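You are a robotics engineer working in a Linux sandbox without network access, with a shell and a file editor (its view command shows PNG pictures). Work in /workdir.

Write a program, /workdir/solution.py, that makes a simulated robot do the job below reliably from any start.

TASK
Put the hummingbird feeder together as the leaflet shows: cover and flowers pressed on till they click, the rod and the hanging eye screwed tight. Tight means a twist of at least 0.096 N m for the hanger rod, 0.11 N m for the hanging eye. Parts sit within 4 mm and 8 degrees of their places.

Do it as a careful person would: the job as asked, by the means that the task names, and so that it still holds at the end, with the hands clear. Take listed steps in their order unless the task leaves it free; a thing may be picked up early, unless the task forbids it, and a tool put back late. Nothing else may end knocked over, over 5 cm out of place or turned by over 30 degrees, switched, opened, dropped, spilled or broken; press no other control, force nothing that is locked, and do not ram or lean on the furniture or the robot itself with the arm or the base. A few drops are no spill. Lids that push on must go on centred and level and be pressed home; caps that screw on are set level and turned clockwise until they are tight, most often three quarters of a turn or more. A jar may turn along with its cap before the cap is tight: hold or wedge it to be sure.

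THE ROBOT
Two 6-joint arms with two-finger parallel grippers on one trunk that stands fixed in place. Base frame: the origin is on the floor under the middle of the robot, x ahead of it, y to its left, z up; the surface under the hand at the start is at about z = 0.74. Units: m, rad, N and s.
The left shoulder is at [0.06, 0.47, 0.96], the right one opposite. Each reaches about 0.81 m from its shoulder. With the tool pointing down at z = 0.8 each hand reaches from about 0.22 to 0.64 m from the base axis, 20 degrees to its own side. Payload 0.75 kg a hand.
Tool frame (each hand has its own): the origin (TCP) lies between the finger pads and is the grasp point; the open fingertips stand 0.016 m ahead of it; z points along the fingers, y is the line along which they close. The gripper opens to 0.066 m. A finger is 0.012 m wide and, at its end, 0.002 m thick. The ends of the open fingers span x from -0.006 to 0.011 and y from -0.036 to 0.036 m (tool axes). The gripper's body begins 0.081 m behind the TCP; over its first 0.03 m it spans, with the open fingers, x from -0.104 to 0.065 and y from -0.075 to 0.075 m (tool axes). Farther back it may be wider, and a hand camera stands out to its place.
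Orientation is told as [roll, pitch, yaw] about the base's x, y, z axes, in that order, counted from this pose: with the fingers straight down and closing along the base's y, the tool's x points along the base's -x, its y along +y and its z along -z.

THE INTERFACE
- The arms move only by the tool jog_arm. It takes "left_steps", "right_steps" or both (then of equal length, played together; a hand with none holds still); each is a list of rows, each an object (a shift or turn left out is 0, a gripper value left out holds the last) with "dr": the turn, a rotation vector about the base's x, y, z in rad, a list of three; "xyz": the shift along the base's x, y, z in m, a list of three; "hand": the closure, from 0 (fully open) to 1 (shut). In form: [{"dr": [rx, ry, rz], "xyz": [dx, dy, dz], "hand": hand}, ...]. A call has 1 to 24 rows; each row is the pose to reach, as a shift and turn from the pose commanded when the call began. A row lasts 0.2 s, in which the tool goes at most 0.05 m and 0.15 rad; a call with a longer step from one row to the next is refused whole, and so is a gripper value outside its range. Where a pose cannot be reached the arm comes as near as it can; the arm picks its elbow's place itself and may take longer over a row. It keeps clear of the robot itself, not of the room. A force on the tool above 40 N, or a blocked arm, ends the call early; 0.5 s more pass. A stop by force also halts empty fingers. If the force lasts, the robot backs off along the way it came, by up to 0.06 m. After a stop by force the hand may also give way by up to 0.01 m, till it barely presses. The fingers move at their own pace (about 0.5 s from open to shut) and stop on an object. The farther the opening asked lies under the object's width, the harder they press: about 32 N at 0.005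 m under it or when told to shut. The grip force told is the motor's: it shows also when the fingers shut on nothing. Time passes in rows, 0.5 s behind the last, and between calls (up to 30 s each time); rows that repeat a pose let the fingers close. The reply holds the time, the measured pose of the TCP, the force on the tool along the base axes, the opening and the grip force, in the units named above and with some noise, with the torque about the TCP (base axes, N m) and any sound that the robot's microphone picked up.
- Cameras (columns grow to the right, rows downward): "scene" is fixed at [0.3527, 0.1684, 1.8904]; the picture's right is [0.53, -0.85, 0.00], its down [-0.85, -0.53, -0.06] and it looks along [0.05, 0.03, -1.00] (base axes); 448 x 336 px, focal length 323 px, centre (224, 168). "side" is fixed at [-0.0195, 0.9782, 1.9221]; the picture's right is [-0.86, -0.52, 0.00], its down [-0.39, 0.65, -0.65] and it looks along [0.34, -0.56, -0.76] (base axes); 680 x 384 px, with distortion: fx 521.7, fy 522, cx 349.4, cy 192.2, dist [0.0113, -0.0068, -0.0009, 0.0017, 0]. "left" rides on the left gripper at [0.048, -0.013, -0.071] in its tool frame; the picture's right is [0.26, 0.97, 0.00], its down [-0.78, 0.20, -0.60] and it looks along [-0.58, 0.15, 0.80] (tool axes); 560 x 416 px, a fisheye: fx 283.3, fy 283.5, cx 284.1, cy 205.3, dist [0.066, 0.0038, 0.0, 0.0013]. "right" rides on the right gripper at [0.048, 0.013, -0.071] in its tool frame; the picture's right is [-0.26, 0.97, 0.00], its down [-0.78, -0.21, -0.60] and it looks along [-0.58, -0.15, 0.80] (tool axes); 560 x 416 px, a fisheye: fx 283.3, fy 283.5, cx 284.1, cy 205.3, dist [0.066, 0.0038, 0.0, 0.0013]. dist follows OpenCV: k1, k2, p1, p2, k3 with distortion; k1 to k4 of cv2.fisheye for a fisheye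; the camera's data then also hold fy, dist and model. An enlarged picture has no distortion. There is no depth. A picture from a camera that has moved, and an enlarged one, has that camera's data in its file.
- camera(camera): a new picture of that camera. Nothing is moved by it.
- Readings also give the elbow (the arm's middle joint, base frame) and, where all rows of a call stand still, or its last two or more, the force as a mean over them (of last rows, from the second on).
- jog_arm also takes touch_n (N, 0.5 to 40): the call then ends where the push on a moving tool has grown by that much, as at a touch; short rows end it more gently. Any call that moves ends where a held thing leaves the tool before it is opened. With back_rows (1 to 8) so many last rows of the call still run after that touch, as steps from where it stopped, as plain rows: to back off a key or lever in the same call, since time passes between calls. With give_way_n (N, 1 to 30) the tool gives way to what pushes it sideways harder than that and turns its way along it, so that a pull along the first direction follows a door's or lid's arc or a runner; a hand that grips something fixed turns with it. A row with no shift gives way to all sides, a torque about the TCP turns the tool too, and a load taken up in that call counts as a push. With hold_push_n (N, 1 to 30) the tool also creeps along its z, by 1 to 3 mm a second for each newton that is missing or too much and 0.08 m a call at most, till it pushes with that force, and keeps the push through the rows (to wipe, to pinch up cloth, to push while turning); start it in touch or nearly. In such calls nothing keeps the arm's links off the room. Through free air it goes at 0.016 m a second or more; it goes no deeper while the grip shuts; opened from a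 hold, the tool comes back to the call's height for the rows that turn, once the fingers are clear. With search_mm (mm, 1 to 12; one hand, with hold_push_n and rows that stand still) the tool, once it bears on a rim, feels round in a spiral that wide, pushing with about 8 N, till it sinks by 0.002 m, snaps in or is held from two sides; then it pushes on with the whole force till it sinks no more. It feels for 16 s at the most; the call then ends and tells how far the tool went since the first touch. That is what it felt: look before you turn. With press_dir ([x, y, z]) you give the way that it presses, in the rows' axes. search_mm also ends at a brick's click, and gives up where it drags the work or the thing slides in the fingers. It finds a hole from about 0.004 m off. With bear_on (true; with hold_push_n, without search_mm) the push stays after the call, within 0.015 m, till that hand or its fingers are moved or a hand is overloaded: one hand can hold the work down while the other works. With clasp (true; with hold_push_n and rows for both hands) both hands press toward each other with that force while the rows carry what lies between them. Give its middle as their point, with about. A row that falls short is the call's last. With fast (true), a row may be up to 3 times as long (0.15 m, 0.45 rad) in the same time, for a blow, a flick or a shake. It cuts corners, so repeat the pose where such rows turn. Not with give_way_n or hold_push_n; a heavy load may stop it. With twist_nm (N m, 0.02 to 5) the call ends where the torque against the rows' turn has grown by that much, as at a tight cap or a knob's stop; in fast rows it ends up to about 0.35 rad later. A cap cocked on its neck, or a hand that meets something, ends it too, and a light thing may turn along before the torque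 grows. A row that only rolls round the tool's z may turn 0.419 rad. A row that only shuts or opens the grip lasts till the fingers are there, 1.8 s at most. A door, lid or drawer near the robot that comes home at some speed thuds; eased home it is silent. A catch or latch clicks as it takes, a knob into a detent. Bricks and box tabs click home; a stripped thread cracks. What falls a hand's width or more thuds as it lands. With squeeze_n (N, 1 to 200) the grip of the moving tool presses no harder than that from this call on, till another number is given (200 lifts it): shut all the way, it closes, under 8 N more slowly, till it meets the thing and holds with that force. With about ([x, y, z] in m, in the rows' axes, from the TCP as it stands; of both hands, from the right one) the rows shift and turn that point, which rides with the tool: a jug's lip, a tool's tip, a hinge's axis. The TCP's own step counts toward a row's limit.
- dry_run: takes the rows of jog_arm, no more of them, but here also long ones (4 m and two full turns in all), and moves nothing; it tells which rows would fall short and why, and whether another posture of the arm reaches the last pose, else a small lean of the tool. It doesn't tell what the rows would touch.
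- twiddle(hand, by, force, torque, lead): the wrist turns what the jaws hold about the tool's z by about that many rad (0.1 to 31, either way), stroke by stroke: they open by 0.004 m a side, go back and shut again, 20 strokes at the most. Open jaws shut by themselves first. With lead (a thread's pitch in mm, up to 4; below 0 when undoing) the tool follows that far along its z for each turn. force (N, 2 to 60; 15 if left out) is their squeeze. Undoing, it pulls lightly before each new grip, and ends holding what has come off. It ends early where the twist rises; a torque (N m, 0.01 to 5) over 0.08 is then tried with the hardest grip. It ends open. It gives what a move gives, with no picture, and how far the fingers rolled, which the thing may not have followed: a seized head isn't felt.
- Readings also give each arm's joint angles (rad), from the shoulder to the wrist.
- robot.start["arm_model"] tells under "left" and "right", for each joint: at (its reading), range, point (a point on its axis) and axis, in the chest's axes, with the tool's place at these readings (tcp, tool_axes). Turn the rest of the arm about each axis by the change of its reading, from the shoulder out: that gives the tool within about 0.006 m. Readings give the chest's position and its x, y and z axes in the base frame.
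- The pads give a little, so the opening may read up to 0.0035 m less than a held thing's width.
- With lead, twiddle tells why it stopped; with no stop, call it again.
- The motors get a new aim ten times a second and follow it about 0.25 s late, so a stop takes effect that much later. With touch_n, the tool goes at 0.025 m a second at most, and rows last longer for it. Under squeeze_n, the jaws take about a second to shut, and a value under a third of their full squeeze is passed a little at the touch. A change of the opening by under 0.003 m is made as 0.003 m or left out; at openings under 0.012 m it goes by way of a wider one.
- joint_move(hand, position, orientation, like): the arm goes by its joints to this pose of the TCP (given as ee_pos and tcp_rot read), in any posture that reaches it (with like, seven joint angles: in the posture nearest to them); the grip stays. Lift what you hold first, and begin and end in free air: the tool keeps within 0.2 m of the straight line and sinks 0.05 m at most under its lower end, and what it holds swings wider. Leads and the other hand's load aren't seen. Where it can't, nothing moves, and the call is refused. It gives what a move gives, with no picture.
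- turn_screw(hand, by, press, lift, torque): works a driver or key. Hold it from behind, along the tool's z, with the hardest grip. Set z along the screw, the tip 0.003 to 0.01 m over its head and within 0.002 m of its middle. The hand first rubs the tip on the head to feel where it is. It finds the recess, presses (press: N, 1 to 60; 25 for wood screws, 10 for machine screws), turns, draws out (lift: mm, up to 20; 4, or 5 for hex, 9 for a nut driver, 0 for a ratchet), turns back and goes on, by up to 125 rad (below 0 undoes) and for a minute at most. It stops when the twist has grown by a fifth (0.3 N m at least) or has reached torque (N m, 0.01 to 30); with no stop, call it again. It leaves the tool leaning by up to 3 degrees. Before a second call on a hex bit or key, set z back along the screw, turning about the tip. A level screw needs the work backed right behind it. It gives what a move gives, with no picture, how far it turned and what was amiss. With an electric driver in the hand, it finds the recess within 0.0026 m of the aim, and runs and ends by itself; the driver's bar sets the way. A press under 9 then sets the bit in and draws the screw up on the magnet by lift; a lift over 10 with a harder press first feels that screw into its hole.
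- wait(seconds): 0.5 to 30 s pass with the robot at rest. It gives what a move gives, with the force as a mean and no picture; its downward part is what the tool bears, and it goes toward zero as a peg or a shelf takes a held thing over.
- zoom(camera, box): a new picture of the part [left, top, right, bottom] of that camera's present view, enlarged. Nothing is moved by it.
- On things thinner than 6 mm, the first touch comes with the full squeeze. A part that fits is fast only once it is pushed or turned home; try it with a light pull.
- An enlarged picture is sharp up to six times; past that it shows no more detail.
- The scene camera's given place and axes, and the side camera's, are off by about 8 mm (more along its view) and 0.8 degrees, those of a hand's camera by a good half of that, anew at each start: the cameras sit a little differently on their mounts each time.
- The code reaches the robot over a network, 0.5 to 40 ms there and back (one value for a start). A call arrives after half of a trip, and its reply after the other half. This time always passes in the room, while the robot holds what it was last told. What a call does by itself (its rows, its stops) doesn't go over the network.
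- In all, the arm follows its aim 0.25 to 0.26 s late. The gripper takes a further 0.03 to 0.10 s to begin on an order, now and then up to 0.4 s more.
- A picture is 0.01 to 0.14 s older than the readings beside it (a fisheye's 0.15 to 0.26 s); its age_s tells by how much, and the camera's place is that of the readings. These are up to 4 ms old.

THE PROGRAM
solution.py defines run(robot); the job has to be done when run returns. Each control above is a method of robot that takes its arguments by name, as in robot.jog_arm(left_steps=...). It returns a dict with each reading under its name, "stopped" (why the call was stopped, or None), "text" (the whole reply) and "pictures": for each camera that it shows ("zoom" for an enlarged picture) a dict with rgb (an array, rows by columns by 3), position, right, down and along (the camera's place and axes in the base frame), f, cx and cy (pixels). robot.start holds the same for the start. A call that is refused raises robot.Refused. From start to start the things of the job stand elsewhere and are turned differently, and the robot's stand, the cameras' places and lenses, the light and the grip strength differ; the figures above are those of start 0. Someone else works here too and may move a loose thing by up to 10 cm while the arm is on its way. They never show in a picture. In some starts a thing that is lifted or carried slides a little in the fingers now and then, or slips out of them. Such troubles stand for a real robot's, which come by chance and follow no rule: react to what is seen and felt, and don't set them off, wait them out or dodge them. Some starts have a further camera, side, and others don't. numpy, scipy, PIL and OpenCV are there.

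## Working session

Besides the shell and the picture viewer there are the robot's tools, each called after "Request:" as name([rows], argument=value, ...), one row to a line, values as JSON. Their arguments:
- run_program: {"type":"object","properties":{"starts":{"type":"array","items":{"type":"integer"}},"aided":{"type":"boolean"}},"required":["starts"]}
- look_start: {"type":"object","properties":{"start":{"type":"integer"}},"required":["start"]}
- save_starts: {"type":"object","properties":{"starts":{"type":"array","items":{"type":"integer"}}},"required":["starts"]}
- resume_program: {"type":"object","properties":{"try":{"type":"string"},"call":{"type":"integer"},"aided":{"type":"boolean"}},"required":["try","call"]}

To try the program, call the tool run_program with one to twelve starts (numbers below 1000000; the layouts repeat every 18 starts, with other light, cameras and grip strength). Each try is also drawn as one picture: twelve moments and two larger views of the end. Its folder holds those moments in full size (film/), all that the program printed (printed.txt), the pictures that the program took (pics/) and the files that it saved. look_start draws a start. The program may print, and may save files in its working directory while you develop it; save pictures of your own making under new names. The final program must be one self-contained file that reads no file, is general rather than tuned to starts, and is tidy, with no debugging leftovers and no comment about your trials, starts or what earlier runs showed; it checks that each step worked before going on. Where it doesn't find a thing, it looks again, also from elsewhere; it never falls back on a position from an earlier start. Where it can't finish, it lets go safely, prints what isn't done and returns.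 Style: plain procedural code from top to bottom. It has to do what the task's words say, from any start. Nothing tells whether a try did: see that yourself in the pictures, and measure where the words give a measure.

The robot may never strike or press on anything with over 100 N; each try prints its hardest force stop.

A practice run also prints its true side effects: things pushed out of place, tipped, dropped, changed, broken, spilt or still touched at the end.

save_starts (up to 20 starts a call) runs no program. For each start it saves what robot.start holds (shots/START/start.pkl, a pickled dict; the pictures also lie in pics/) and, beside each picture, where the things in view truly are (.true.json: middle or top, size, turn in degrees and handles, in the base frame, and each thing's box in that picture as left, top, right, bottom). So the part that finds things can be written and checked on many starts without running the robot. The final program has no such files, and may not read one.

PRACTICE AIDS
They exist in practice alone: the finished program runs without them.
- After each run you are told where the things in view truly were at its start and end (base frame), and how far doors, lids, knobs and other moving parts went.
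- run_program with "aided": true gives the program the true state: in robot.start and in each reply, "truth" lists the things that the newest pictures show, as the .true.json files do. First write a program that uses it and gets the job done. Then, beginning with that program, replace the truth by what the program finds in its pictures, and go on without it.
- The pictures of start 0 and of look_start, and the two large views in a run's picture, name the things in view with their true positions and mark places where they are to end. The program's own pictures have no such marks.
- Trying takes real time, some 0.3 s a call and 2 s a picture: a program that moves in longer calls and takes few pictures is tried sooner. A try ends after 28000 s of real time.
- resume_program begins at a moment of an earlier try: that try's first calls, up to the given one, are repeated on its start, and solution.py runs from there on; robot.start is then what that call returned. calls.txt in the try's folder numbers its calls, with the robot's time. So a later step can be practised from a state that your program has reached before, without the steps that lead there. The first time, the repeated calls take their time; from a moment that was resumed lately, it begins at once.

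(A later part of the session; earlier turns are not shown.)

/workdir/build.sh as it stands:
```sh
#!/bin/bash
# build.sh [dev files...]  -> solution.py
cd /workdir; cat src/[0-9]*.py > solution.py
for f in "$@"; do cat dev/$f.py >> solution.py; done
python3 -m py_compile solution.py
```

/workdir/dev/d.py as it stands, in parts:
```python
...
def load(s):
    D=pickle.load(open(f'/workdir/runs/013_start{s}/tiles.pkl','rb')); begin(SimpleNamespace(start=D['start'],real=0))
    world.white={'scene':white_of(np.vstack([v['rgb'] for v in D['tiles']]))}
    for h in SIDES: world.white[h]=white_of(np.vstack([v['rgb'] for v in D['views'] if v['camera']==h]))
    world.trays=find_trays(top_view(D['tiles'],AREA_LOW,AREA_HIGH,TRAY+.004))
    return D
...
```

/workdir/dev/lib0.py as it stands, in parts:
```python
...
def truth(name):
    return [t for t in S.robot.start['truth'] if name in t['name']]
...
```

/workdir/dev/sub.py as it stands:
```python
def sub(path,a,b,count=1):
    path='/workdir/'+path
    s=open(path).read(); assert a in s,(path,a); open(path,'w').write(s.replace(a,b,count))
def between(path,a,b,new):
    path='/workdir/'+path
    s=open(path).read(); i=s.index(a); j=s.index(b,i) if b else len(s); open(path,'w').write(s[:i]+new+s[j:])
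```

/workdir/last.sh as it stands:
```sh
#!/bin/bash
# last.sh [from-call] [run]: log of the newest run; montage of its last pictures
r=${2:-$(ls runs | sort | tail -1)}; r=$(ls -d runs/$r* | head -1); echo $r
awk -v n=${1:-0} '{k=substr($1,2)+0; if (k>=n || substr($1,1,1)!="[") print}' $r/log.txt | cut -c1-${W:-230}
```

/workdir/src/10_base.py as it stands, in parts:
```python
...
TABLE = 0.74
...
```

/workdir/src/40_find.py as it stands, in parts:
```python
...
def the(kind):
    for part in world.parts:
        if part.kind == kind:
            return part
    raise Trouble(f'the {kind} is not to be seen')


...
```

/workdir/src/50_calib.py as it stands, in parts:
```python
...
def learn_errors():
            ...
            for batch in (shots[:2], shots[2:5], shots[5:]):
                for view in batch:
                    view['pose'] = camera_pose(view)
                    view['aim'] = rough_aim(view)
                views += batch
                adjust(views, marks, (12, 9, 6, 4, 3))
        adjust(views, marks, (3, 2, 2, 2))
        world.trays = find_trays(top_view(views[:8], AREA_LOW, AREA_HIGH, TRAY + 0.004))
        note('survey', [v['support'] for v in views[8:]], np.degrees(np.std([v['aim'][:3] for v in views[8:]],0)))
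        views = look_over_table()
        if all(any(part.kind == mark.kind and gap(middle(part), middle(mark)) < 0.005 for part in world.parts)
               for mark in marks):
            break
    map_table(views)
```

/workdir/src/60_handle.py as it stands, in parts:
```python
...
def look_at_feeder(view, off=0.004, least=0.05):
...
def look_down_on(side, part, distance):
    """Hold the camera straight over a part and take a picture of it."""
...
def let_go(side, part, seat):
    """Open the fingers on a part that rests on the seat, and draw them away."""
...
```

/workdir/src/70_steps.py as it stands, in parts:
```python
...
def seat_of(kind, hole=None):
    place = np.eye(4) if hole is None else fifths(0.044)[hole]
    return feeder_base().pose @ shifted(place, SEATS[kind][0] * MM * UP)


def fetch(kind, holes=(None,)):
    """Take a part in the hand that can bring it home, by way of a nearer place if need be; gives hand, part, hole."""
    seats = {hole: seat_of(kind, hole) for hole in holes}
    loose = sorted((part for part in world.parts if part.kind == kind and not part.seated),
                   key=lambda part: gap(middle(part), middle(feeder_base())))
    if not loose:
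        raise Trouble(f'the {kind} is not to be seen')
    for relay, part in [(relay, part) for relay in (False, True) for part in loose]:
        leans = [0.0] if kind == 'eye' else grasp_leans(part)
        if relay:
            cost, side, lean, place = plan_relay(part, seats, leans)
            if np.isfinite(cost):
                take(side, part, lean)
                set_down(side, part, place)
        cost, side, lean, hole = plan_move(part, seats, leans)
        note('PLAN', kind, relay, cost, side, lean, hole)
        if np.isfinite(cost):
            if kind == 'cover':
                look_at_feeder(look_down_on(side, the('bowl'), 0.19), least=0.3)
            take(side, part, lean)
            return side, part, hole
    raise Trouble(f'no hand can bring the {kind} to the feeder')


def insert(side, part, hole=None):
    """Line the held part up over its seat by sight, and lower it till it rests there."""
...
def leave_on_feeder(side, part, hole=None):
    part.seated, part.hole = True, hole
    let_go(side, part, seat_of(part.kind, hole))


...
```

```bash
cd /workdir; W=200 ./last.sh 0 038_start1 | grep -v "detect\|CHECK\|TABLE" | head -70; W=200 ./last.sh 0 038_start5 | grep -v "detect\|CHECK\|TABLE" | head -40; cat runs/038_start5/trace.txt | tail -12 | cut -c1-250
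```

```text
runs/038_start1
[70] survey [np.int64(553), np.int64(506), np.int64(409), np.int64(475), np.int64(454), np.int64(383), np.int64(341), np.int64(413), np.int64(558), np.int64(489), np.int64(451), np.int64(635), np.int6
[78] STEP stand the bowl in a free place
[79] clock 141 20
[87] SITE [0.42 0.23] 0.095 0.7871010163886208
[87] TAKE bowl left 0.0 [539.22 214.49 757.28]
[91] locate bowl 0.42 [ 0.2  -1.29 -0.01] [-0.02  0.18 -1.05] v0091_1
[95] lower 15.1 [ -1.32   0.   -16.31] None [1.9, 0.2, 1.8]
[96] grip [-1.42 -0.06 -1.7 ] 0.017 33.4
[99] locate bowl 0.51 [-0.08  0.27 -1.24] [-0.4  -0.7   0.17] v0099_2
[102] lower 16.0 [-0.78  0.13 -8.97] stopped in row 6 (left hand): the force on the tool changed by as much as was asked; the commanded pose now lies on the row's line, as far along as the tool got [-
[106] locate bowl 0.48 [-0.64  0.02 -0.01] [0.14 0.15 0.03] v0106_3
[106] STEP put the ring on
[107] clock 172 23
[117] feeder shift [0.1  0.27 0.  ]
[117] PLAN ring False 0.1648396443836487 left 0.0 None
[117] TAKE ring left 0.0 [489.78 478.08 751.03]
[120] locate ring -0.6 [ 4.52  3.   -0.  ] [-0.02 -0.01 -0.5 ] v0120_4
[120] TROUBLE put the ring on the ring is not where it was
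[132] feeder shift [0.11 0.28 0.  ]
[132] PLAN ring False 0.17104363571300868 left 0.0 None
[132] TAKE ring left 0.0 [537.24 520.7  750.97]
[135] locate ring 0.43 [ 0.08 -0.87 -0.01] [-0.43 -0.18 -0.05] v0135_5
[139] lower 15.6 [ -1.26  -0.3  -14.31] None [2.3, 0.6, 3.4]
[140] grip [-2.28  0.07  1.21] 0.0026 32.6
[144] locate ring 0.2 [ 2.91 -7.69 -3.02] [-0.41  1.56 -5.61] v0144_6
[144] locate bowl 0.47 [-0.7  -0.49  0.  ] [-0.    0.   -0.58] v0144_7
[148] settled [-0.39  0.17 26.86]
[149] locate ring 0.2 [ 0.26  0.24 -0.78] [-0.13  0.29 -0.07] v0149_8
[149] locate bowl 0.38 [ 0.94  0.56 -0.  ] [-0.   0.   0.2] v0149_9
[151] settled [-0.01 -0.44 24.96]
[152] lower 29.4 [ -0.92   0.7  -26.94] stopped in row 11 (left hand): the force on the tool changed by as much as was asked; the commanded pose now lies on the row's line, as far along as the tool go
[152] z [-0.93  0.25 -1.99]
[154] STEP press the cover on
[155] clock 228 29
[165] feeder shift [0.51 1.39 0.  ]
[165] PLAN cover False 2.598323042838084 left 0.8726646259971648 None
[168] locate bowl 0.4 [ 0.63 -0.03 -0.  ] [-0.  0. -0.] v0168_10
[168] TAKE cover left 50.0 [584.07 -29.03 757.78]
[171] locate cover 0.36 [-0.71 -1.23 -0.01] [-0.    0.08 -0.85] v0171_11
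[176] lower 15.1 [ -0.79  -1.31 -15.45] None [-9.1, 6.0, 5.7]
[177] grip [-0.8  -0.99 -0.2 ] 0.0303 33.3
[183] locate cover 0.29 [ 0.29 -0.74  0.19] [0.17 0.08 0.55] v0183_12
[186] settled [ 0.37 -0.02  9.92]
[187] locate cover 0.29 [ 0.51 -0.19  0.03] [ 0.06 -0.02  0.02] v0187_13
[192] settled [-0.65  0.02 11.46]
[193] lower 14.5 [ -0.2   -0.24 -10.83] stopped in row 6 (left hand): the force on the tool changed by as much as was asked; the commanded pose now lies on the row's line, as far along as the tool got
[193] z [-0.85 -0.22  0.63]
[194] press 10 {} [ 0.88 -0.21 -0.6 ] None [-9.1, 8.5, 14.5] []
[195] press 16 {} [ 0.3  -0.11 -0.29] None [-13.2, 9.1, 18.9] []
[196] press 22 {} [ 0.99  0.07 -1.38] None [-15.0, 10.6, 24.1] ['heard: snap']
[197] press 1 {} [-0.11 -0.22  0.51] None [2.2, -2.8, 2.1] ['heard: snap']
[199] STEP press a flower in
[200] clock 296 32
[210] feeder shift [ 1.81 -0.41  0.  ]
[213] locate cover -0.38 [ 0.42  1.36 -0.  ] [-0.01  0.    1.08] v0213_14
[213] TROUBLE press a flower in the cover is not where it was
[224] feeder shift [ 1.79 -0.4   0.  ]
[227] locate cover -0.31 [-0.03  1.76 -0.  ] [-0.    0.    0.73] v0227_15
[227] TROUBLE press a flower in the cover is not where it was
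[238] feeder shift [ 1.79 -0.42  0.  ]
[241] locate cover -0.3 [ 0.1  1.6 -0. ] [-0.   0.   0.7] v0241_16
[241] TROUBLE press a flower in the cover is not where it was
[252] feeder shift [ 1.8  -0.41  0.  ]
[255] locate cover -0.32 [1.1 2.1 0. ] [ 0.01 -0.   -1.01] v0255_17
[255] TROUBLE press a flower in the cover is not where it was
[266] feeder shift [ 1.8  -0.42  0.  ]
[269] locate cover -0.28 [ 0.01  2.14 -0.01] [-0.    0.    0.79] v0269_18
[269] TROUBLE press a flower in the cover is not where it was
runs/038_start5
[65] survey [np.int64(712), np.int64(721), np.int64(448), np.int64(562), np.int64(626), np.int64(439), np.int64(448), np.int64(518), np.int64(522), np.int64(502), np.int64(501), np.int64(508), np.int6
[73] STEP stand the bowl in a free place
[74] clock 128 21
[82] SITE [0.37 0.12] 0.095 0.6664833081180654
[82] TAKE bowl left 0.0 [493.68 107.63 757.4 ]
[86] locate bowl 0.5 [ 0.46 -1.1  -0.01] [ 0.11  0.25 -0.09] v0086_1
[90] lower 15.7 [ -0.17  -0.24 -15.39] None [-0.7, 0.2, 2.8]
[91] grip [-0.33 -0.07 -0.68] 0.017 32.8
[94] locate bowl 0.43 [ 0.62  0.38 -1.03] [-0.32 -0.22 -0.16] v0094_2
[97] lower 16.0 [-0.27  0.04 -5.89] stopped in row 6 (left hand): the force on the tool changed by as much as was asked; the commanded pose now lies on the row's line, as far along as the tool got [-3
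[101] locate bowl 0.69 [-0.08  0.51 -0.01] [0.05 0.03 0.01] v0101_3
[101] STEP put the ring on
[102] clock 158 23
[113] feeder shift [-0.72  0.41  0.  ]
[113] PLAN ring False 0.1960211305213621 left 0.0 None
[113] TAKE ring left 0.0 [448.94 402.18 751.25]
[116] locate ring 0.63 [-0.45 -0.51 -0.01] [ 0.08 -0.15 -0.08] v0116_4
[120] lower 14.4 [ -0.38  -0.77 -13.72] None [0.4, 0.4, 1.9]
[121] grip [-0.48 -0.91  0.46] 0.0025 32.9
[125] locate ring 0.18 [ 2.   -8.86 -4.08] [ 0.53  2.78 -6.22] v0125_5
[125] locate bowl 0.46 [-0.48 -0.41  0.  ] [-0.   -0.   -0.02] v0125_6
[129] settled [-0.13  0.13 26.12]
[130] locate ring 0.17 [-0.55  0.48 -3.94] [ 1.7   3.   -0.15] v0130_7
[130] locate bowl 0.19 [-0.68  2.41  0.  ] [0.   0.   0.47] v0130_8
[132] TROUBLE put the ring on the left arm was stopped: stopped in row 9 (left hand): the held thing left the tool; the commanded pose is now the measured one
[145] feeder shift [-0.15  0.22  0.  ]
[145] TROUBLE put the ring on the ring is not to be seen
[153] feeder shift [-0.15  0.22  0.  ]
[153] TROUBLE put the ring on the ring is not to be seen
[161] feeder shift [-0.2   0.23  0.  ]
[161] TROUBLE put the ring on the ring is not to be seen
[169] feeder shift [-0.2   0.24  0.  ]
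[169] TROUBLE put the ring on the ring is not to be seen
[124] jog_arm l n=20 want [-244.27 -266.81   -2.42] got [-235.8 -264.3    3.6] F [6.3, -6.9, -3.9] M [-0.12, -0.09, -0.03] gap 0.0025 {}  []
[126] jog_arm l n=9 want [-13.25  10.1  -27.06] got [-11.6   6.8  -8.9] F [0.9, -1.2, 1.7] M [0.17, 0.1, -0.02] gap 0.0025 {}  []
[127] jog_arm l n=10 want [  2.39  -1.75 -10.27] got [ 1.6 -2.9 -9.7] F [-0.4, -1.3, 2.8] M [0.17, 0.07, -0.01] gap 0.0025 {}  []
[128] jog_arm l n=10 want [ 0.45  0.47 -0.25] got [-0.2  1.4 -1.7] F [0.0, 1.7, 1.4] M [-0.11, -0.05, -0.03] gap 0.0025 {}  []
[129] jog_arm l n=10 want [ 0.55 -0.25  0.58] got [ 1.  -0.3  1.9] F [1.1, -1.9, 2.8] M [0.17, 0.07, -0.01] gap 0.0025 {}  []
[131] jog_arm l n=10 want [-1.33  2.8  -0.41] got [ 0.1  2.2 -0.9] F [1.0, -0.6, 3.1] M [0.14, 0.06, 0.03] gap 0.0025 {}  []
[132] jog_arm l n=10 want [-0.74  0.25  0.23] got [-0.3  0.5  3.7] F [-0.9, 0.3, -0.8] M [-0.17, -0.04, 0.04] gap 0.0 {} stopped in row 9 (left hand): the held thing left the tool; the commanded pose is now the measured one []
[133] jog_arm l n=1 want [0 0 0] got [-0.1  0.2  0. ] F [-1.1, 2.8, 0.0] M [-0.21, -0.07, -0.02] gap 0.012 {'squeeze_n': 200}  []
[134] jog_arm l n=7 want [ 1.66 -2.59 60.78] got [ 1.1 -1.  48. ] F [0.4, 0.2, -5.5] M [-0.17, -0.14, -0.03] gap 0.012 {}  []
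[135] jog_arm l n=6 want [-0.23  2.04 71.71] got [ 1.  -0.7 71.6] F [0.1, -1.0, -4.6] M [-0.11, -0.13, -0.07] gap 0.012 {}  []
[136] jog_arm l n=24 want [-30.1  601.41 128.57] got [-24.2 599.6 142.5] F [4.4, 5.1, 2.4] M [0.15, -0.11, -0.06] gap 0.012 {}  []
[137] jog_arm l n=3 want [-23.49   9.18   4.11] got [-24.8   9.9   3.9] F [5.3, 5.3, 1.7] M [0.12, -0.11, -0.01] gap 0.012 {}  []
```

```bash
cd /workdir; python3 - <<'E'
import sys; sys.path.insert(0,'dev')
from sub import *
sub('src/70_steps.py','''    part.seated, part.hole = True, hole
    let_go(side, part, seat_of(part.kind, hole))''','''    seat = seat_of(part.kind, hole)
    part.seated, part.hole = True, hole
    let_go(side, part, seat)''')
sub('src/70_steps.py',"look_at_feeder(look_down_on(side, the('bowl'), 0.19), least=0.3)","look_at_feeder(look_down_on('left', the('bowl'), 0.19), least=0.25)")
sub('src/50_calib.py',"[v['support'] for v in views[8:]]","np.array([v['support'] for v in views[8:]])")
E
./build.sh tail full
cat > lg.sh <<'E'
#!/bin/bash
# lg.sh run [from] [to]: short log
awk -v n=${2:-0} -v m=${3:-99999} '{k=substr($1,2)+0; if (k>=n && k<=m) print}' $(ls -d runs/$1*|head -1)/log.txt | grep -v "detect\|CHECK\|TABLE\|clock" | sed -e 's/stopped in row \([0-9]*\) ([a-z]* hand): the force on the tool changed.*got/TOUCH/; s/stopped in row.*torque grew.*one/TWIST/; s/  */ /g' | cut -c1-${W:-150}
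E
chmod +x lg.sh
```

```text
(no output)
```

Request:
run_program(starts=[1,2,3,6], aided=true)

```text
start 1: the program ran to its end; ended at 1485 s after 770 calls; force stops 0; side effects: none; picture: runs/039_start1/film.png
truly, at the start (base frame, m): nectar bowl middle [0.545, 0.22, 0.757], turned -108.0 degrees; perch ring middle [0.493, 0.482, 0.751], turned -87.0 degrees; ant moat middle [0.659, -0.164, 0.756], turned -174.0 degrees; feeder cover middle [0.591, -0.023, 0.757], turned 106.0 degrees; feeding flower middle [0.396, -0.001, 0.754], turned -87.0 degrees; feeding flower middle [0.399, -0.063, 0.754], turned -87.0 degrees; feeding flower middle [0.402, -0.125, 0.754], turned -87.0 degrees; feeding flower middle [0.462, 0.095, 0.75], turned 177.0 degrees; feeding flower middle [0.479, -0.075, 0.754], turned 130.0 degrees; hanger rod middle [0.661, 0.51, 0.753], turned -177.0 degrees; hanging eye middle [0.463, -0.185, 0.765], turned -87.0 degrees; cream parts tray middle [0.519, -0.09, 0.747], turned -87.0 degrees
truly, at the end (base frame, m): nectar bowl middle [0.428, 0.228, 0.757], turned -120.0 degrees; perch ring middle [0.427, 0.228, 0.759], turned -136.0 degrees; ant moat middle [0.427, 0.229, 0.88], turned -33.0 degrees; feeder cover middle [0.428, 0.228, 0.781], turned -92.0 degrees; feeding flower middle [0.413, 0.186, 0.781], turned -141.0 degrees; feeding flower middle [0.415, 0.27, 0.781], turned 87.0 degrees; feeding flower middle [0.464, 0.252, 0.781], turned 101.0 degrees; feeding flower middle [0.462, 0.201, 0.781], turned 173.0 degrees; feeding flower middle [0.384, 0.229, 0.781], turned -10.0 degrees; hanger rod middle [0.428, 0.228, 0.832], turned 85.0 degrees; hanging eye middle [0.428, 0.228, 0.913], turned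 91.0 degrees
truly, parts that move: trash can lid turns from 0 (shut) to 94 (open) degrees: -0 at the start, -0 to -0 on the way, -0 at the end
Trying to press a flower in: the fingers met something beside the flower
Trying to press a flower in: the cover is not where it was

start 2: the program ran to its end; ended at 714 s after 437 calls; force stops 0; side effects: none; picture: runs/039_start2/film.png
truly, at the start (base frame, m): nectar bowl middle [0.563, 0.173, 0.757], turned 16.0 degrees; perch ring middle [0.437, 0.47, 0.751], turned -91.0 degrees; ant moat middle [0.572, -0.296, 0.752], turned -68.0 degrees; feeder cover middle [0.537, -0.099, 0.757], turned 88.0 degrees; feeding flower middle [0.364, -0.03, 0.754], turned -90.0 degrees; feeding flower middle [0.364, -0.092, 0.754], turned -90.0 degrees; feeding flower middle [0.364, -0.154, 0.754], turned -90.0 degrees; feeding flower middle [0.638, 0.03, 0.75], turned -70.0 degrees; feeding flower middle [0.487, 0.038, 0.75], turned 134.0 degrees; hanger rod middle [0.606, 0.488, 0.753], turned 179.0 degrees; hanging eye middle [0.422, -0.217, 0.765], turned -90.0 degrees; cream parts tray middle [0.482, -0.125, 0.747], turned -90.0 degrees
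truly, at the end (base frame, m): nectar bowl middle [0.378, 0.122, 0.757], turned -162.0 degrees; perch ring middle [0.376, 0.123, 0.759], turned 158.0 degrees; ant moat middle [0.572, -0.296, 0.752], turned -68.0 degrees; feeder cover middle [0.378, 0.122, 0.781], turned 151.0 degrees; feeding flower middle [0.384, 0.079, 0.781], turned -115.0 degrees; feeding flower middle [0.421, 0.114, 0.781], turned -30.0 degrees; feeding flower middle [0.338, 0.103, 0.781], turned 80.0 degrees; feeding flower middle [0.638, 0.03, 0.75], turned -70.0 degrees; feeding flower middle [0.348, 0.154, 0.781], turned -5.0 degrees; hanger rod middle [0.606, 0.488, 0.753], turned 179.0 degrees; hanging eye middle [0.422, -0.217, 0.765], turned -90.0 degrees
truly, parts that move: trash can lid turns from 0 (shut) to 94 (open) degrees: -0 at the start, -0 to -0 on the way, -0 at the end
Trying to stand the bowl in a free place: the fingers met something beside the bowl
Trying to press a flower in: no hand can bring the flower to the feeder
Trying to press a flower in: no hand can bring the flower to the feeder
Trying to press a flower in: no hand can bring the flower to the feeder
Trying to press a flower in: no hand can bring the flower to the feeder
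Trying to press a flower in: no hand can bring the flower to the feeder
Giving up: could not press a flower in. Not done: press a flower in; screw the rod in; put the moat on; screw the eye on

start 3: the program ran to its end; ended at 1324 s after 699 calls; force stops 0; side effects: none; picture: runs/039_start3/film.png
truly, at the start (base frame, m): nectar bowl middle [0.455, 0.247, 0.757], turned -6.0 degrees; perch ring middle [0.432, 0.519, 0.751], turned -85.0 degrees; ant moat middle [0.588, -0.133, 0.756], turned 172.0 degrees; feeder cover middle [0.548, 0.003, 0.757], turned -43.0 degrees; feeding flower middle [0.347, 0.002, 0.754], turned -82.0 degrees; feeding flower middle [0.355, -0.059, 0.754], turned -82.0 degrees; feeding flower middle [0.363, -0.121, 0.754], turned -82.0 degrees; feeding flower middle [0.404, 0.039, 0.754], turned -38.0 degrees; feeding flower middle [0.407, -0.02, 0.754], turned 30.0 degrees; hanger rod middle [0.598, 0.554, 0.753], turned -175.0 degrees; hanging eye middle [0.429, -0.175, 0.765], turned -82.0 degrees; cream parts tray middle [0.477, -0.076, 0.747], turned -82.0 degrees; cream parts tray middle [0.471, 0.534, 0.747], turned -85.0 degrees
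truly, at the end (base frame, m): nectar bowl middle [0.367, 0.162, 0.757], turned -29.0 degrees; perch ring middle [0.365, 0.163, 0.759], turned 146.0 degrees; ant moat middle [0.366, 0.162, 0.88], turned -113.0 degrees; feeder cover middle [0.367, 0.162, 0.781], turned 149.0 degrees; feeding flower middle [0.338, 0.195, 0.781], turned -91.0 degrees; feeding flower middle [0.326, 0.145, 0.781], turned -162.0 degrees; feeding flower middle [0.389, 0.2, 0.781], turned 77.0 degrees; feeding flower middle [0.37, 0.118, 0.781], turned -56.0 degrees; feeding flower middle [0.409, 0.152, 0.781], turned 90.0 degrees; hanger rod middle [0.367, 0.162, 0.832], turned 162.0 degrees; hanging eye middle [0.421, 0.283, 0.747], turned 135.0 degrees; cream parts tray middle [0.473, 0.534, 0.747], turned -85.0 degrees
truly, parts that move: trash can lid turns from 0 (shut) to 94 (open) degrees: -0 at the start, -0 to -0 on the way, -0 at the end
Trying to screw the eye on: the eye is not where it was
Trying to screw the eye on: the eye is not between the fingers
Trying to screw the eye on: the eye is not between the fingers
Trying to screw the eye on: the eye is not between the fingers
Trying to screw the eye on: the eye is not between the fingers
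Giving up: could not screw the eye on. Not done: screw the eye on

start 6: the program crashed; ended at 722 s after 404 calls; force stops 0; side effects: feeder flower2 is still touched; feeder flower2 does not stay where it was left; picture: runs/039_start6/film.png
truly, at the start (base frame, m): nectar bowl middle [0.492, 0.148, 0.757], turned -17.0 degrees; perch ring middle [0.484, 0.414, 0.751], turned -97.0 degrees; ant moat middle [0.637, -0.236, 0.756], turned -46.0 degrees; feeder cover middle [0.593, -0.106, 0.757], turned 109.0 degrees; feeding flower middle [0.407, -0.05, 0.754], turned -85.0 degrees; feeding flower middle [0.413, -0.112, 0.754], turned -85.0 degrees; feeding flower middle [0.419, -0.173, 0.754], turned -85.0 degrees; feeding flower middle [0.61, 0.056, 0.75], turned 160.0 degrees; feeding flower middle [0.533, 0.026, 0.75], turned 64.0 degrees; hanger rod middle [0.654, 0.414, 0.753], turned 173.0 degrees; hanging eye middle [0.483, -0.231, 0.765], turned -85.0 degrees; cream parts tray middle [0.534, -0.133, 0.747], turned -85.0 degrees; cream parts tray middle [0.525, 0.42, 0.747], turned -97.0 degrees; teal t-shirt middle [0.706, 0.799, 0.777], its own corners (two of the hem, then the upper outer ends) [[0.623, 0.79, 0.746], [0.693, 0.804, 0.745], [0.752, 0.702, 0.745], [0.647, 0.874, 0.745]], the middle of its top edge [0.794, 0.774, 0.746], 20% lying open; small white wash tub middle [0.707, 0.785, 0.782], turned -90.0 degrees
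truly, at the end (base frame, m): nectar bowl middle [0.433, 0.127, 0.757], turned -23.0 degrees; perch ring middle [0.431, 0.127, 0.759], turned -133.0 degrees; ant moat middle [0.637, -0.236, 0.756], turned -46.0 degrees; feeder cover middle [0.433, 0.127, 0.781], turned 97.0 degrees; feeding flower middle [0.451, 0.087, 0.781], turned -97.0 degrees; feeding flower middle [0.4, 0.097, 0.781], turned 120.0 degrees; feeding flower middle [0.391, -0.051, 0.777], turned -176.0 degrees; feeding flower middle [0.662, 0.067, 0.75], turned 142.0 degrees; feeding flower middle [0.461, 0.459, 0.754], turned -44.0 degrees; hanger rod middle [0.654, 0.414, 0.753], turned 173.0 degrees; hanging eye middle [0.483, -0.231, 0.765], turned -85.0 degrees; cream parts tray middle [0.534, -0.133, 0.747], turned -85.0 degrees
Trying to press a flower in: the cover is not where it was
Trying to press a flower in: the flower is not where it was
Trying to press a flower in: 34 is not a number from 1 to 30
Trying to press a flower in: the flower is not where it was
Trying to press a flower in: the flower is not where it was
Trying to press a flower in: the flower is not where it was
Trying to press a flower in: the flower is not where it was
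Giving up: could not press a flower in. Not done: press a flower in; press a flower in; press a flower in; screw the rod in; put the moat on; screw the eye on
Traceback (most recent call last):
  File "solution.py", line 1573, in run
    attempt(name, step)
    ~~~~~~~^^^^^^^^^^^^
  File "solution.py", line 1656, in attempt
    return _attempt(name,step)
  File "solution.py", line 1563, in attempt
    raise Trouble(f'could not {name}')
<run_path>.Trouble: could not press a flower in

During handling of the above exception, another exception occurred:

Traceback (most recent call last):
  File "solution.py", line 1578, in run
    free_hand(side)
    ~~~~~~~~~^^^^^^
  File "solution.py", line 1545, in free_hand
    set_down(side, part, place)
    ~~~~~~~~^^^^^^^^^^^^^^^^^^^
  File "solution.py", line 1290, in set_down
    look_in_hand(side, part)
    ~~~~~~~~~~~~^^^^^^^^^^^^
  File "solution.py", line 1169, in look_in_hand
    locate(view, part, (0.02, 0.05, 0.1, 0.002, 0.0005, 0.0003), 0.004, 0.05, hand @ frame(None, 0.7 * TIP), twists)
    ~~~~~~^^^^^^^^^^^^^^^^^^^^^^^^^^^^^^^^^^^^^^^^^^^^^^^^^^^^^^^^^^^^^^^^^^^^^^^^^^^^^^^^^^^^^^^^^^^^^^^^^^^^^^^^^^
  File "solution.py", line 1153, in locate
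    raise Trouble(f'the {part.kind} is not where it was')
<run_path>.Trouble: the flower is not where it was
```

```bash
cd /workdir; ./lg.sh 039_start6 170 375; echo; ./lg.sh 039_start3 545 640 | grep -v "roll"
```

```text
[174] locate cover 0.4 [-0.4 -0.35 0.34] [0.02 0.23 0.22] v0174_11
[176] settled [-0.32 -0.18 10.11]
[177] locate cover 0.42 [ 0.26 -0.34 0.04] [-0.01 -0.09 -0.03] v0177_12
[185] settled [ 0.16 -0.19 11.93]
[186] lower 14.5 [-0.71 -1.71 -6.67] TOUCH [1.7, 2.4, -0.5]
[186] z [-0.55 -1.9 5.26]
[187] press 10 {'search_mm': 3} [ 2.2 5.28 -5.69] None [-8.8, -17.2, 11.0] []
[187] z [ 1.65 3.39 -0.44]
[188] press 10 {} [ 0.6 0.8 -0. ] None [-6.0, -14.0, 11.9] []
[189] press 16 {} [ 0.9 1.82 -0.12] None [-3.9, -9.5, 15.5] []
[190] press 22 {} [ 1.71 3.53 -1.23] None [-6.2, -12.4, 21.3] ['heard: snap']
[191] press 1 {} [-2.3 -3.16 0.17] None [4.3, 3.9, 8.0] ['heard: snap']
[193] STEP press a flower in
[205] feeder shift [1.61 6.43 0. ]
[209] locate cover 0.63 [ 1.21 0.05 -0.02] [ 0. -0. -0.47] v0209_13
[209] PLAN flower False 0.9399910423163496 left -0.5235987755982988 2
[209] TAKE flower left -29.999999999999996 [534.08 25.68 750.51]
[212] locate flower 0.33 [-0.46 1.88 0. ] [-0.01 0.01 0.98] v0212_14
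[217] lower 14.6 [ -0.46 -1.09 -13.15] None [-3.4, 3.2, 3.2]
[218] grip [ 1.06 -1.51 1.83] 0.0252 32.9
[223] locate flower 0.37 [-1.47 0.87 0.88] [-0.13 -0. -0.07] v0223_15
[223] locate cover 0.03 [ 0.61 0.76 -0. ] [ 0.01 -0. 2.62] v0223_16
[223] TROUBLE press a flower in the cover is not where it was
[227] locate flower 0.66 [-0.27 -0.31 -0.29] [-0.41 0.31 0.14] v0227_17
[230] lower 16.0 [ 0.21 -0.68 -8.85] TOUCH [-6.7, -0.6, 0.2]
[234] locate flower 0.84 [ 0.2 -0.08 0. ] [0.02 0.01 0.12] v0234_18
[244] feeder shift [-1.19 -0.06 0. ]
[248] locate cover 0.63 [ 0.06 0.07 -0.02] [ 0. -0. -0.01] v0248_19
[248] PLAN flower False 0.4285065058428564 left 0.3490658503988659 4
[248] TAKE flower left 20.0 [408.12 -48.66 754.48]
[251] locate flower 0.52 [ 1.45 -1.46 0. ] [-0.02 -0.03 -2.2 ] v0251_20
[255] lower 15.3 [ -0.79 0.54 -15.17] None [2.9, -2.9, 2.9]
[256] grip [-0.64 0.05 -0.74] 0.0252 33.0
[261] locate flower 0.84 [ 0.03 0.52 -0.18] [-0.58 -0.68 -0.19] v0261_21
[261] locate cover 0.16 [-1.82 2.06 0.01] [0. 0. 0.15] v0261_22
[266] settled [-0.23 -0.03 12.18]
[267] locate flower 0.78 [-0.75 0.18 0.01] [0.84 0.71 0.19] v0267_23
[267] locate cover 0.2 [ 0.85 -1.43 -0.01] [0. 0. 0.05] v0267_24
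[273] settled [-0.03 -0.61 11.17]
[274] lower 15.5 [ 1.35 -0.63 -5.8 ] TOUCH [1.3, -0.3, -0.4]
[274] z [ 1.32 -1.23 5.37]
[275] press 10 {'search_mm': 3} [ 2.93 -3.95 -6.88] stopped in row 6 (left hand): it sank and bears again, or is held from two sides; the commanded po
[275] z [ 4.24 -5.19 -1.51]
[276] press 1 {} [ 0.74 -0.36 0.34] None [1.7, -0.2, 1.9] ['heard: snap']
[278] STEP press a flower in
[290] feeder shift [ 2.87 -6.94 0. ]
[290] PLAN flower False 1.6670816045631063 left 0.6981317007977318 3
[290] TAKE flower left 40.0 [611.01 56.8 750.49]
[294] locate flower -0.86 [ 0.03 0.24 -0. ] [ 0. -0. -22.92] v0294_25
[294] TROUBLE press a flower in the flower is not where it was
[307] feeder shift [-0. 0.01 0. ]
[307] PLAN flower False 0.7250773684058884 right 0.3490658503988659 3
[307] TAKE flower right 20.0 [ 414.3 -110.96 754.48]
[311] locate flower 0.52 [ 0.63 0.26 -0. ] [ 0.01 -0.01 2.39] v0311_26
[316] lower 17.3 [ -0.44 -1.48 -16.69] None [1.8, 2.6, 2.6]
[317] grip [-0.04 -1.5 -0.28] 0.0254 33.1
[323] locate flower 0.81 [0.65 0.87 0.33] [ 0.28 -0.69 0.02] v0323_27
[323] locate cover 0.2 [ 2.06 -0.19 -0.01] [ 0. -0. 1.56] v0323_28
[325] settled [-0.06 -0.1 11.24]
[326] locate flower 0.4 [-0.17 -0.01 -0.08] [ 0.1 -0.23 0.24] v0326_29
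[326] locate cover 0.28 [-1.43 -0.39 -0. ] [-0. 0. -0.19] v0326_30
[329] settled [ 0.17 0.54 10.83]
[330] lower 15.5 [-0.5 -2.41 -5.46] TOUCH [-6.5, -9.8, -0.7]
[330] z [-0.33 -1.87 5.37]
[331] press 10 {'search_mm': 3} [ 2.27 3.87 -6.32] stopped in row 6 (right hand): it sank and bears again, or is held from two sides; the commanded po
[331] z [ 1.94 1.99 -0.95]
[332] press 1 {} [0.49 1.31 0.57] None [0.2, 1.7, 2.8] ['heard: snap']
[334] STEP press a flower in
[346] feeder shift [1.97 3.42 0. ]
[346] PLAN flower False inf None None None
[346] PLAN flower False 1.0843186271384804 right 0.5235987755982988 2
[346] TAKE flower right 29.999999999999996 [ 420.21 -172.55 754.47]
[350] locate flower 0.65 [-0.22 -0.44 0. ] [0.01 0. 1.71] v0350_31
[356] lower 15.5 [ 2.68 1.1 -14.64] None [-0.8, -0.4, 3.6]
[357] grip [2.4 0.96 0.53] 0.0252 32.8
[363] locate flower 0.66 [-0.21 0.59 0.12] [ 0.98 0.45 -0.64] v0363_32
[363] locate cover 0.19 [ 2.78 2.23 -0.01] [ 0. -0. 1.3] v0363_33
[368] settled [ 0.47 0.22 12.08]
[369] locate flower 0.66 [ 0.46 -0.48 -0.08] [-1.08 -0.66 1.4 ] v0369_34
[369] locate cover 0.18 [-3.07 1.43 0.01] [-0. 0. -0.14] v0369_35
[374] settled [ 0.71 0.06 12.28]
[375] lower 15.5 [-0.71 -1. -2.99] TOUCH [-5.5, -11.7, -0.8]
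[375] z [-0. -0.94 9.3 ]

[546] settled [-0.51 -0.14 36.01]
[547] lower 39.7 [ 0.3 0.09 -1.5 ] TOUCH [3.0, 7.3, 1.0]
[547] z [-0.21 -0.05 34.51]
[548] press 10 {'search_mm': 3} [ 0.79 5.92 -33.92] None [-6.5, -18.0, 9.4] []
[548] z [0.57 5.87 0.59]
[550] STEP screw the eye on
[562] feeder shift [-0.43 5.04 0. ]
[562] PLAN eye False inf None None None
[562] TAKE eye right 0.0 [ 423.72 -178.91 764.99]
[566] locate eye -0.63 [-0.22 0.61 -0. ] [ 0.01 -0.02 0.79] v0566_57
[566] TROUBLE screw the eye on the eye is not where it was
[579] feeder shift [-0.02 -0.02 0. ]
[579] PLAN eye False inf None None None
[579] TAKE eye right 0.0 [ 429.87 -180.16 765. ]
[583] locate eye 0.4 [-0.51 -0.97 0. ] [ 0.01 -0.06 7.52] v0583_58
[591] lower 15.7 [ -0.73 -0.63 -14.8 ] None [1.7, 2.6, 3.5]
[592] grip [-0.64 -1.25 -0.36] 0.017 29.4
[595] locate eye 0.4 [-0.84 -1.36 0.12] [-2.67 2.48 0.08] v0595_59
[598] lower 16.0 [ 0.39 0.56 -9.59] TOUCH [-1.2, -1.6, 0.3]
[602] locate eye 0.5 [-0.01 -0.13 0. ] [ 0.05 0.15 -1.42] v0602_60
[602] PLAN eye True 0.3031665558956743 left 0.0 None
[602] TAKE eye left 0.0 [360.27 0.87 765. ]
[609] locate eye 0.54 [0.22 0.6 0. ] [0.1 0.07 0.07] v0609_61
[613] lower 14.6 [ -0.32 0.12 -14.22] None [1.6, -2.7, 2.1]
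[614] grip [-1.29 1.02 -1.18] 0.017 30.0
[619] locate eye 0.36 [ 0.02 -0.41 0.07] [ 1.04 -1.08 0.41] v0619_62
[619] locate cover 0.57 [-0.32 0.44 0. ] [ 0. 0. -0.] v0619_63
[621] settled [ 0.18 0.33 11.62]
[622] locate eye 0.33 [-0.42 0.46 0.06] [-0.8 0.3 -0.45] v0622_64
[622] locate cover 0.53 [-0.4 0.27 -0. ] [-0. -0. -0.] v0622_65
[623] settled [ 0.08 -0.18 11.92]
[624] lower 15.1 [-1.11 0.55 -4.36] TOUCH [-3.0, 4.3, -2.2]
[624] z [-1.03 0.37 7.55]
[625] press 10 {'search_mm': 3} [ 0.14 -2.15 -1.81] None [-10.7, 7.6, 11.7] []
[625] z [-0.89 -1.78 5.75]
[627] STROKE False 3.3605263236720067
[628] press 1 {} [-2.83 0.99 0.39] None [-2.9, 3.5, 1.6] []
[632] locate cover 0.52 [ 2.35 -2.74 0. ] [ 0. -0. 0.] v0632_66
[636] regrip [-0.34 0.33 0.13] 0.0
[636] TROUBLE screw the eye on the eye is not between the fingers
```

```bash
cd /workdir; ./lg.sh 039_start6 375 395; awk '{k=substr($1,2)+0; if (k==186||k==274||k==330||k==375) print}' runs/039_start6/trace.txt | cut -c1-170; cd runs/039_start6; python3 ../../mont.py 3 420 v0223_16.jpg v0261_22.jpg v0267_24.jpg v0323_28.jpg v0363_33.jpg v0369_35.jpg; ls /workdir/pics/m.png; cat ../../mont.py
```

```text
[375] lower 15.5 [-0.71 -1. -2.99] TOUCH [-5.5, -11.7, -0.8]
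[375] z [-0. -0.94 9.3 ]
[376] press 10 {'search_mm': 3} [ 2.78 2.45 -7.46] stopped in row 6 (right hand): it sank and bears again, or is held from two sides; the commanded po
[376] z [2.78 1.51 1.84]
[377] press 10 {} [2.56 5.1 0.1 ] None [-1.1, -1.5, 8.4] []
[378] press 16 {} [ 1.78 3.06 -0.46] None [-5.6, -9.5, 15.0] []
[379] press 22 {} [ 1.26 3.26 -7.74] None [-6.0, -9.5, 19.3] []
[380] press 28 {} [ 2.97 5.6 -0.29] None [-9.9, -20.2, 27.4] []
[381] TROUBLE press a flower in 34 is not a number from 1 to 30
[387] locate flower -0.16 [-0.64 -0.22 0.24] [-1.81 1.27 -3.61] v0387_36
[387] TROUBLE press a flower in the flower is not where it was
[391] locate flower -0.17 [-0.12 0.23 0.04] [ 0.19 0.71 -0.76] v0391_37
[391] TROUBLE press a flower in the flower is not where it was
[186] jog_arm r n=6 want [ -0.22  -0.39 -14.48] got [-0.7 -1.7 -6.7] F [1.7, 2.4, -0.5] M [0.28, -0.1, 0.05] gap 0.0302 {'touch_n': 4} stopped in row 3 (right hand): the 
[274] jog_arm l n=7 want [ -0.05   0.46 -15.4 ] got [ 1.5 -0.5 -5.8] F [1.3, -0.3, -0.4] M [-0.06, -0.06, -0.01] gap 0.0252 {'touch_n': 4} stopped in row 6 (left hand): t
[330] jog_arm r n=7 want [ -0.24  -0.46 -15.48] got [-0.5 -2.4 -5.5] F [-6.5, -9.8, -0.7] M [0.19, -0.18, 0.04] gap 0.0254 {'touch_n': 4} stopped in row 5 (right hand): t
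[375] jog_arm r n=7 want [ -0.2   -0.46 -15.48] got [-0.7 -1.  -3. ] F [-5.5, -11.7, -0.8] M [0.19, -0.16, 0.02] gap 0.0252 {'touch_n': 4} stopped in row 3 (right hand): 
/workdir/pics/m.png
import sys
from PIL import Image, ImageDraw
def mont(files,out,cols=3,w=480):
    ims=[Image.open(f).convert('RGB') for f in files]
    h=max(int(w*i.size[1]/i.size[0]) for i in ims)
    rows=(len(ims)+cols-1)//cols
    W=Image.new('RGB',(w*cols,h*rows))
    for k,(i,f) in enumerate(zip(ims,files)):
        j=i.resize((w,int(w*i.size[1]/i.size[0])),Image.LANCZOS)
        ImageDraw.Draw(j).text((3,3),f.split('/')[-1],fill=(0,255,0))
        W.paste(j,(w*(k%cols),h*(k//cols)))
    W.save(out)
if __name__=='__main__':
    mont(sys.argv[3:],'/workdir/pics/m.png',int(sys.argv[1]),int(sys.argv[2]))
```

View /workdir/pics/m.png

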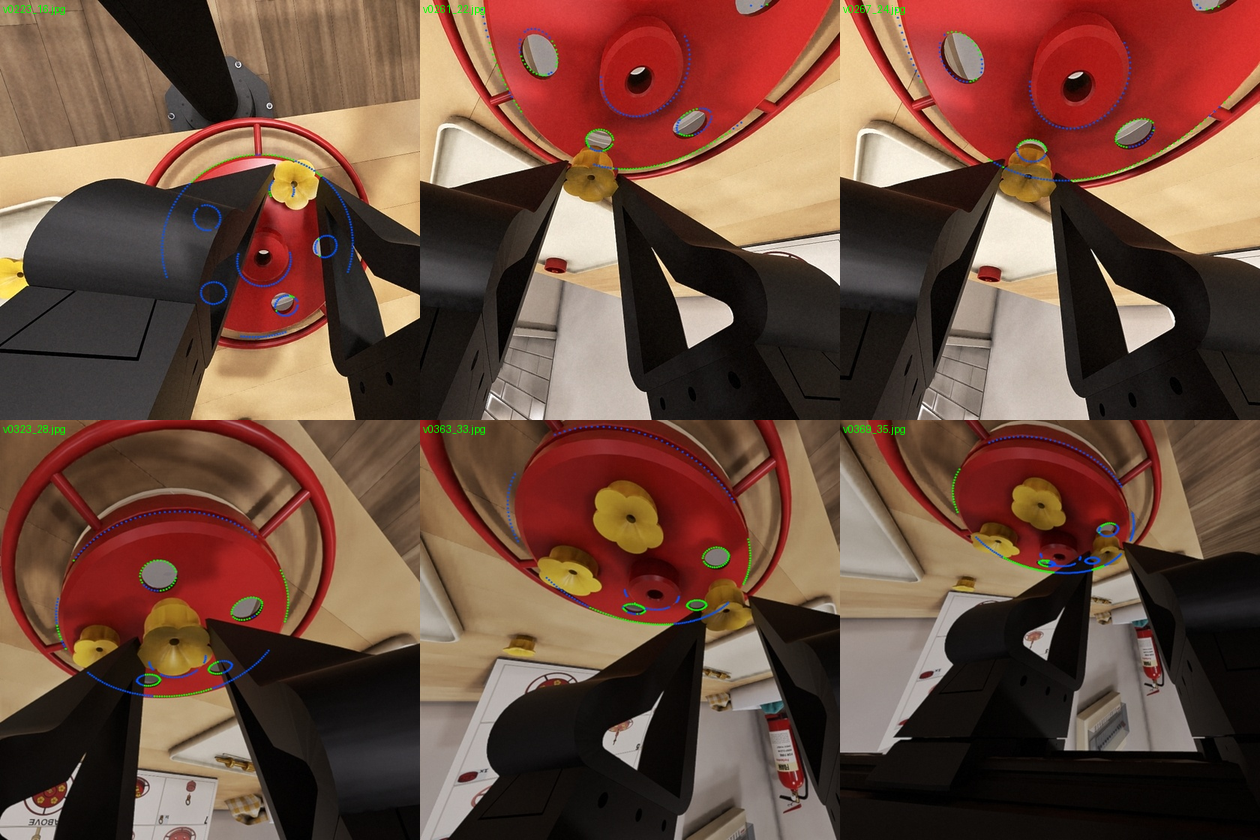

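```bash
cd /workdir; for s in 1 2 3 6; do grep -h "search_mm" runs/039_start$s/trace.txt | sed -e 's/want \[0 0 0\]//; s/{.*}//; s/M \[[^]]*\]//; s/jog_arm//' | cut -c1-330; done; awk '{k=substr($1,2)+0; if (k>=623&&k<=630) print}' runs/039_start3/trace.txt | cut -c1-150; cat > dev/tru.py <<'E'
import pickle,sys,glob
def truths(run):
    f=open(glob.glob(f'/workdir/runs/{run}*/truth.pkl')[0],'rb'); out=[]
    while True:
        try: out.append(pickle.load(f))
        except EOFError: return out
if __name__=='__main__':
    a,b=int(sys.argv[2]),int(sys.argv[3])
    for n,T in truths(sys.argv[1]):
        if a<=n<=b: print(n,[(t['name'].split()[-1],[round(1000*c) for c in t['centre']],round(t['yaw']),t['tilt']) for t in T if t['name'].split()[-1] in sys.argv[4:]])
E
python3 dev/tru.py 039_start3 618 633 eye moat rod cover;  cd runs/039_start3; python3 ../../mont.py 3 420 v0622_64.jpg v0622_65.jpg v0632_66.jpg
```

```text
[260]  l n=6  got [ 3.7 -3.1 -7.6] F [0.3, -0.5, 4.3]  gap 0.0253  stopped in row 6 (left hand): it sank and bears again, or is held from two sides; the commanded pose is now the measured one ['the left tool went since the first touch: [0.0012, -0.0016, -0.0076]', 'heard: snap']
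[435]  l n=6  got [-0.1 -1.1 -7.3] F [9.3, -5.1, 5.5]  gap 0.0253  stopped in row 6 (left hand): it sank and bears again, or is held from two sides; the commanded pose is now the measured one ['the left tool went since the first touch: [-0.0001, -0.0013, -0.0075]', 'heard: snap']
[477]  l n=6  got [ -4.2   0.3 -22.5] F [-13.1, 9.0, 8.6]  gap 0.0168   ['the left tool went since the first touch: [-0.0036, 0.001, -0.0004]']
[260]  l n=6  got [ 2.2 -2.3 -7.2] F [2.2, -3.0, 5.6]  gap 0.0253  stopped in row 6 (left hand): it sank and bears again, or is held from two sides; the commanded pose is now the measured one ['the left tool went since the first touch: [0.0001, 0.0, -0.0006]', 'heard: snap']
[307]  l n=6  got [ 3.7 -3.7 -4.8] F [-2.4, 1.6, 4.6]  gap 0.0253  stopped in row 6 (left hand): it sank and bears again, or is held from two sides; the commanded pose is now the measured one ['the left tool went since the first touch: [0.0005, -0.0008, -0.001]', 'heard: snap']
[390]  r n=6  got [ 1.9  4.3 -8.6] F [-1.2, -1.6, 1.1]  gap 0.0253  stopped in row 6 (right hand): it sank and bears again, or is held from two sides; the commanded pose is now the measured one ['the right tool went since the first touch: [0.0003, 0.0003, -0.0009]', 'heard: snap']
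[219]  l n=6  got [ 1.5 -2.2 -6.7] F [1.5, -1.2, 4.8]  gap 0.0256  stopped in row 6 (left hand): it sank and bears again, or is held from two sides; the commanded pose is now the measured one ['the left tool went since the first touch: [0.0002, 0.0, -0.007]', 'heard: snap']
[260]  l n=6  got [ 1.2 -1.4 -7. ] F [3.2, -2.1, 4.6]  gap 0.0254  stopped in row 6 (left hand): it sank and bears again, or is held from two sides; the commanded pose is now the measured one ['the left tool went since the first touch: [-0.0006, 0.0009, -0.0072]', 'heard: snap']
[418]  l n=6  got [ 6.7  5.6 -5.9] F [-14.9, 10.0, 10.4]  gap 0.017   ['the left tool went since the first touch: [0.0066, 0.0057, -0.0011]']
[548]  r n=6  got [  1.    6.1 -34.1] F [-6.5, -18.0, 9.4]  gap 0.0486   ['the right tool went since the first touch: [-0.0001, 0.0042, -0.0002]']
[625]  l n=6  got [ 0.1 -2.1 -1.8] F [-10.7, 7.6, 11.7]  gap 0.017   ['the left tool went since the first touch: [0.0002, -0.0008, -0.0013]']
[187]  r n=6  got [ 2.2  5.2 -5.6] F [-8.8, -17.2, 11.0]  gap 0.0302   ['the right tool went since the first touch: [0.0002, 0.0034, -0.0006]']
[275]  l n=6  got [ 3.3 -3.6 -7. ] F [1.0, -0.4, 3.9]  gap 0.0252  stopped in row 6 (left hand): it sank and bears again, or is held from two sides; the commanded pose is now the measured one ['the left tool went since the first touch: [-0.0002, -0.0006, -0.0073]', 'heard: snap']
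[331]  r n=6  got [ 2.3  3.8 -6.2] F [-3.3, -6.1, 1.7]  gap 0.0254  stopped in row 6 (right hand): it sank and bears again, or is held from two sides; the commanded pose is now the measured one ['the right tool went since the first touch: [0.0005, 0.0009, -0.0011]', 'heard: snap']
[376]  r n=6  got [ 2.9  2.3 -7.3] F [-2.4, -5.8, 1.0]  gap 0.0252  stopped in row 6 (right hand): it sank and bears again, or is held from two sides; the commanded pose is now the measured one ['the right tool went since the first touch: [-0.0003, -0.0036, -0.0051]']
[623] jog_arm l n=10 want [-0.48 -0.3  -0.72] got [-0.4 -0.5  0.1] F [1.2, -1.2, 3.4] M [0.15, 0.07, -0.03] gap 0.017 {}  []
[624] jog_arm l n=7 want [ -0.2    0.33 -15.05] got [-1.1  0.6 -4.4] F [-3.0, 4.3, -2.2] M [-0.17, -0.07, -0.02] gap 0.017 {'touch_n': 4} stopped in r
[625] jog_arm l n=6 want [0 0 0] got [ 0.1 -2.1 -1.8] F [-10.7, 7.6, 11.7] M [-0.1, -0.03, 0.01] gap 0.017 {'hold_push_n': 10, 'press_dir': [0, 0, -1]
[626] jog_arm l n=22 want [0 0 0] got [10.3  5.  -0.4] F [2.3, 1.0, 10.0] M [-0.01, -0.07, 0.02] gap 0.017 {'hold_push_n': np.float64(5.0), 'twist_nm'
[627] jog_arm l n=14 want [0 0 0] got [-1.7 -1.8  0. ] F [2.8, -0.1, 11.5] M [0.05, 0.16, 0.07] gap 0.017 {'hold_push_n': np.float64(5.0), 'twist_nm':
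[628] jog_arm l n=6 want [0 0 0] got [-2.8  1.   0.3] F [-2.9, 3.5, 1.6] M [-0.11, -0.13, 0.01] gap 0.017 {'hold_push_n': 1, 'press_dir': [0, 0, -1]} 
[629] jog_arm l n=1 want [0 0 0] got [-0.7 -0.6 -0.4] F [0.0, 0.4, 1.9] M [0.1, 0.1, -0.01] gap 0.0459 {'squeeze_n': 200}  []
[630] jog_arm l n=24 want [ 1.69 -1.84 25.13] got [-0.6 -2.6 19.5] F [-4.9, 4.6, -1.9] M [-0.07, -0.14, -0.04] gap 0.0459 {}  []
619 [('moat', [363, 170, 880], -113, 0), ('cover', [363, 170, 781], 150, 0), ('rod', [363, 170, 832], 163, 0), ('eye', [362, 169, 961], 97, 4)]
622 [('moat', [363, 170, 880], -113, 0), ('cover', [363, 170, 781], 150, 0), ('rod', [363, 170, 832], 163, 0), ('eye', [361, 170, 925], 97, 1)]
632 [('moat', [363, 167, 880], -114, 0), ('cover', [364, 167, 781], 149, 0), ('rod', [364, 167, 832], 162, 0), ('eye', [421, 283, 747], 135, 105)]
```

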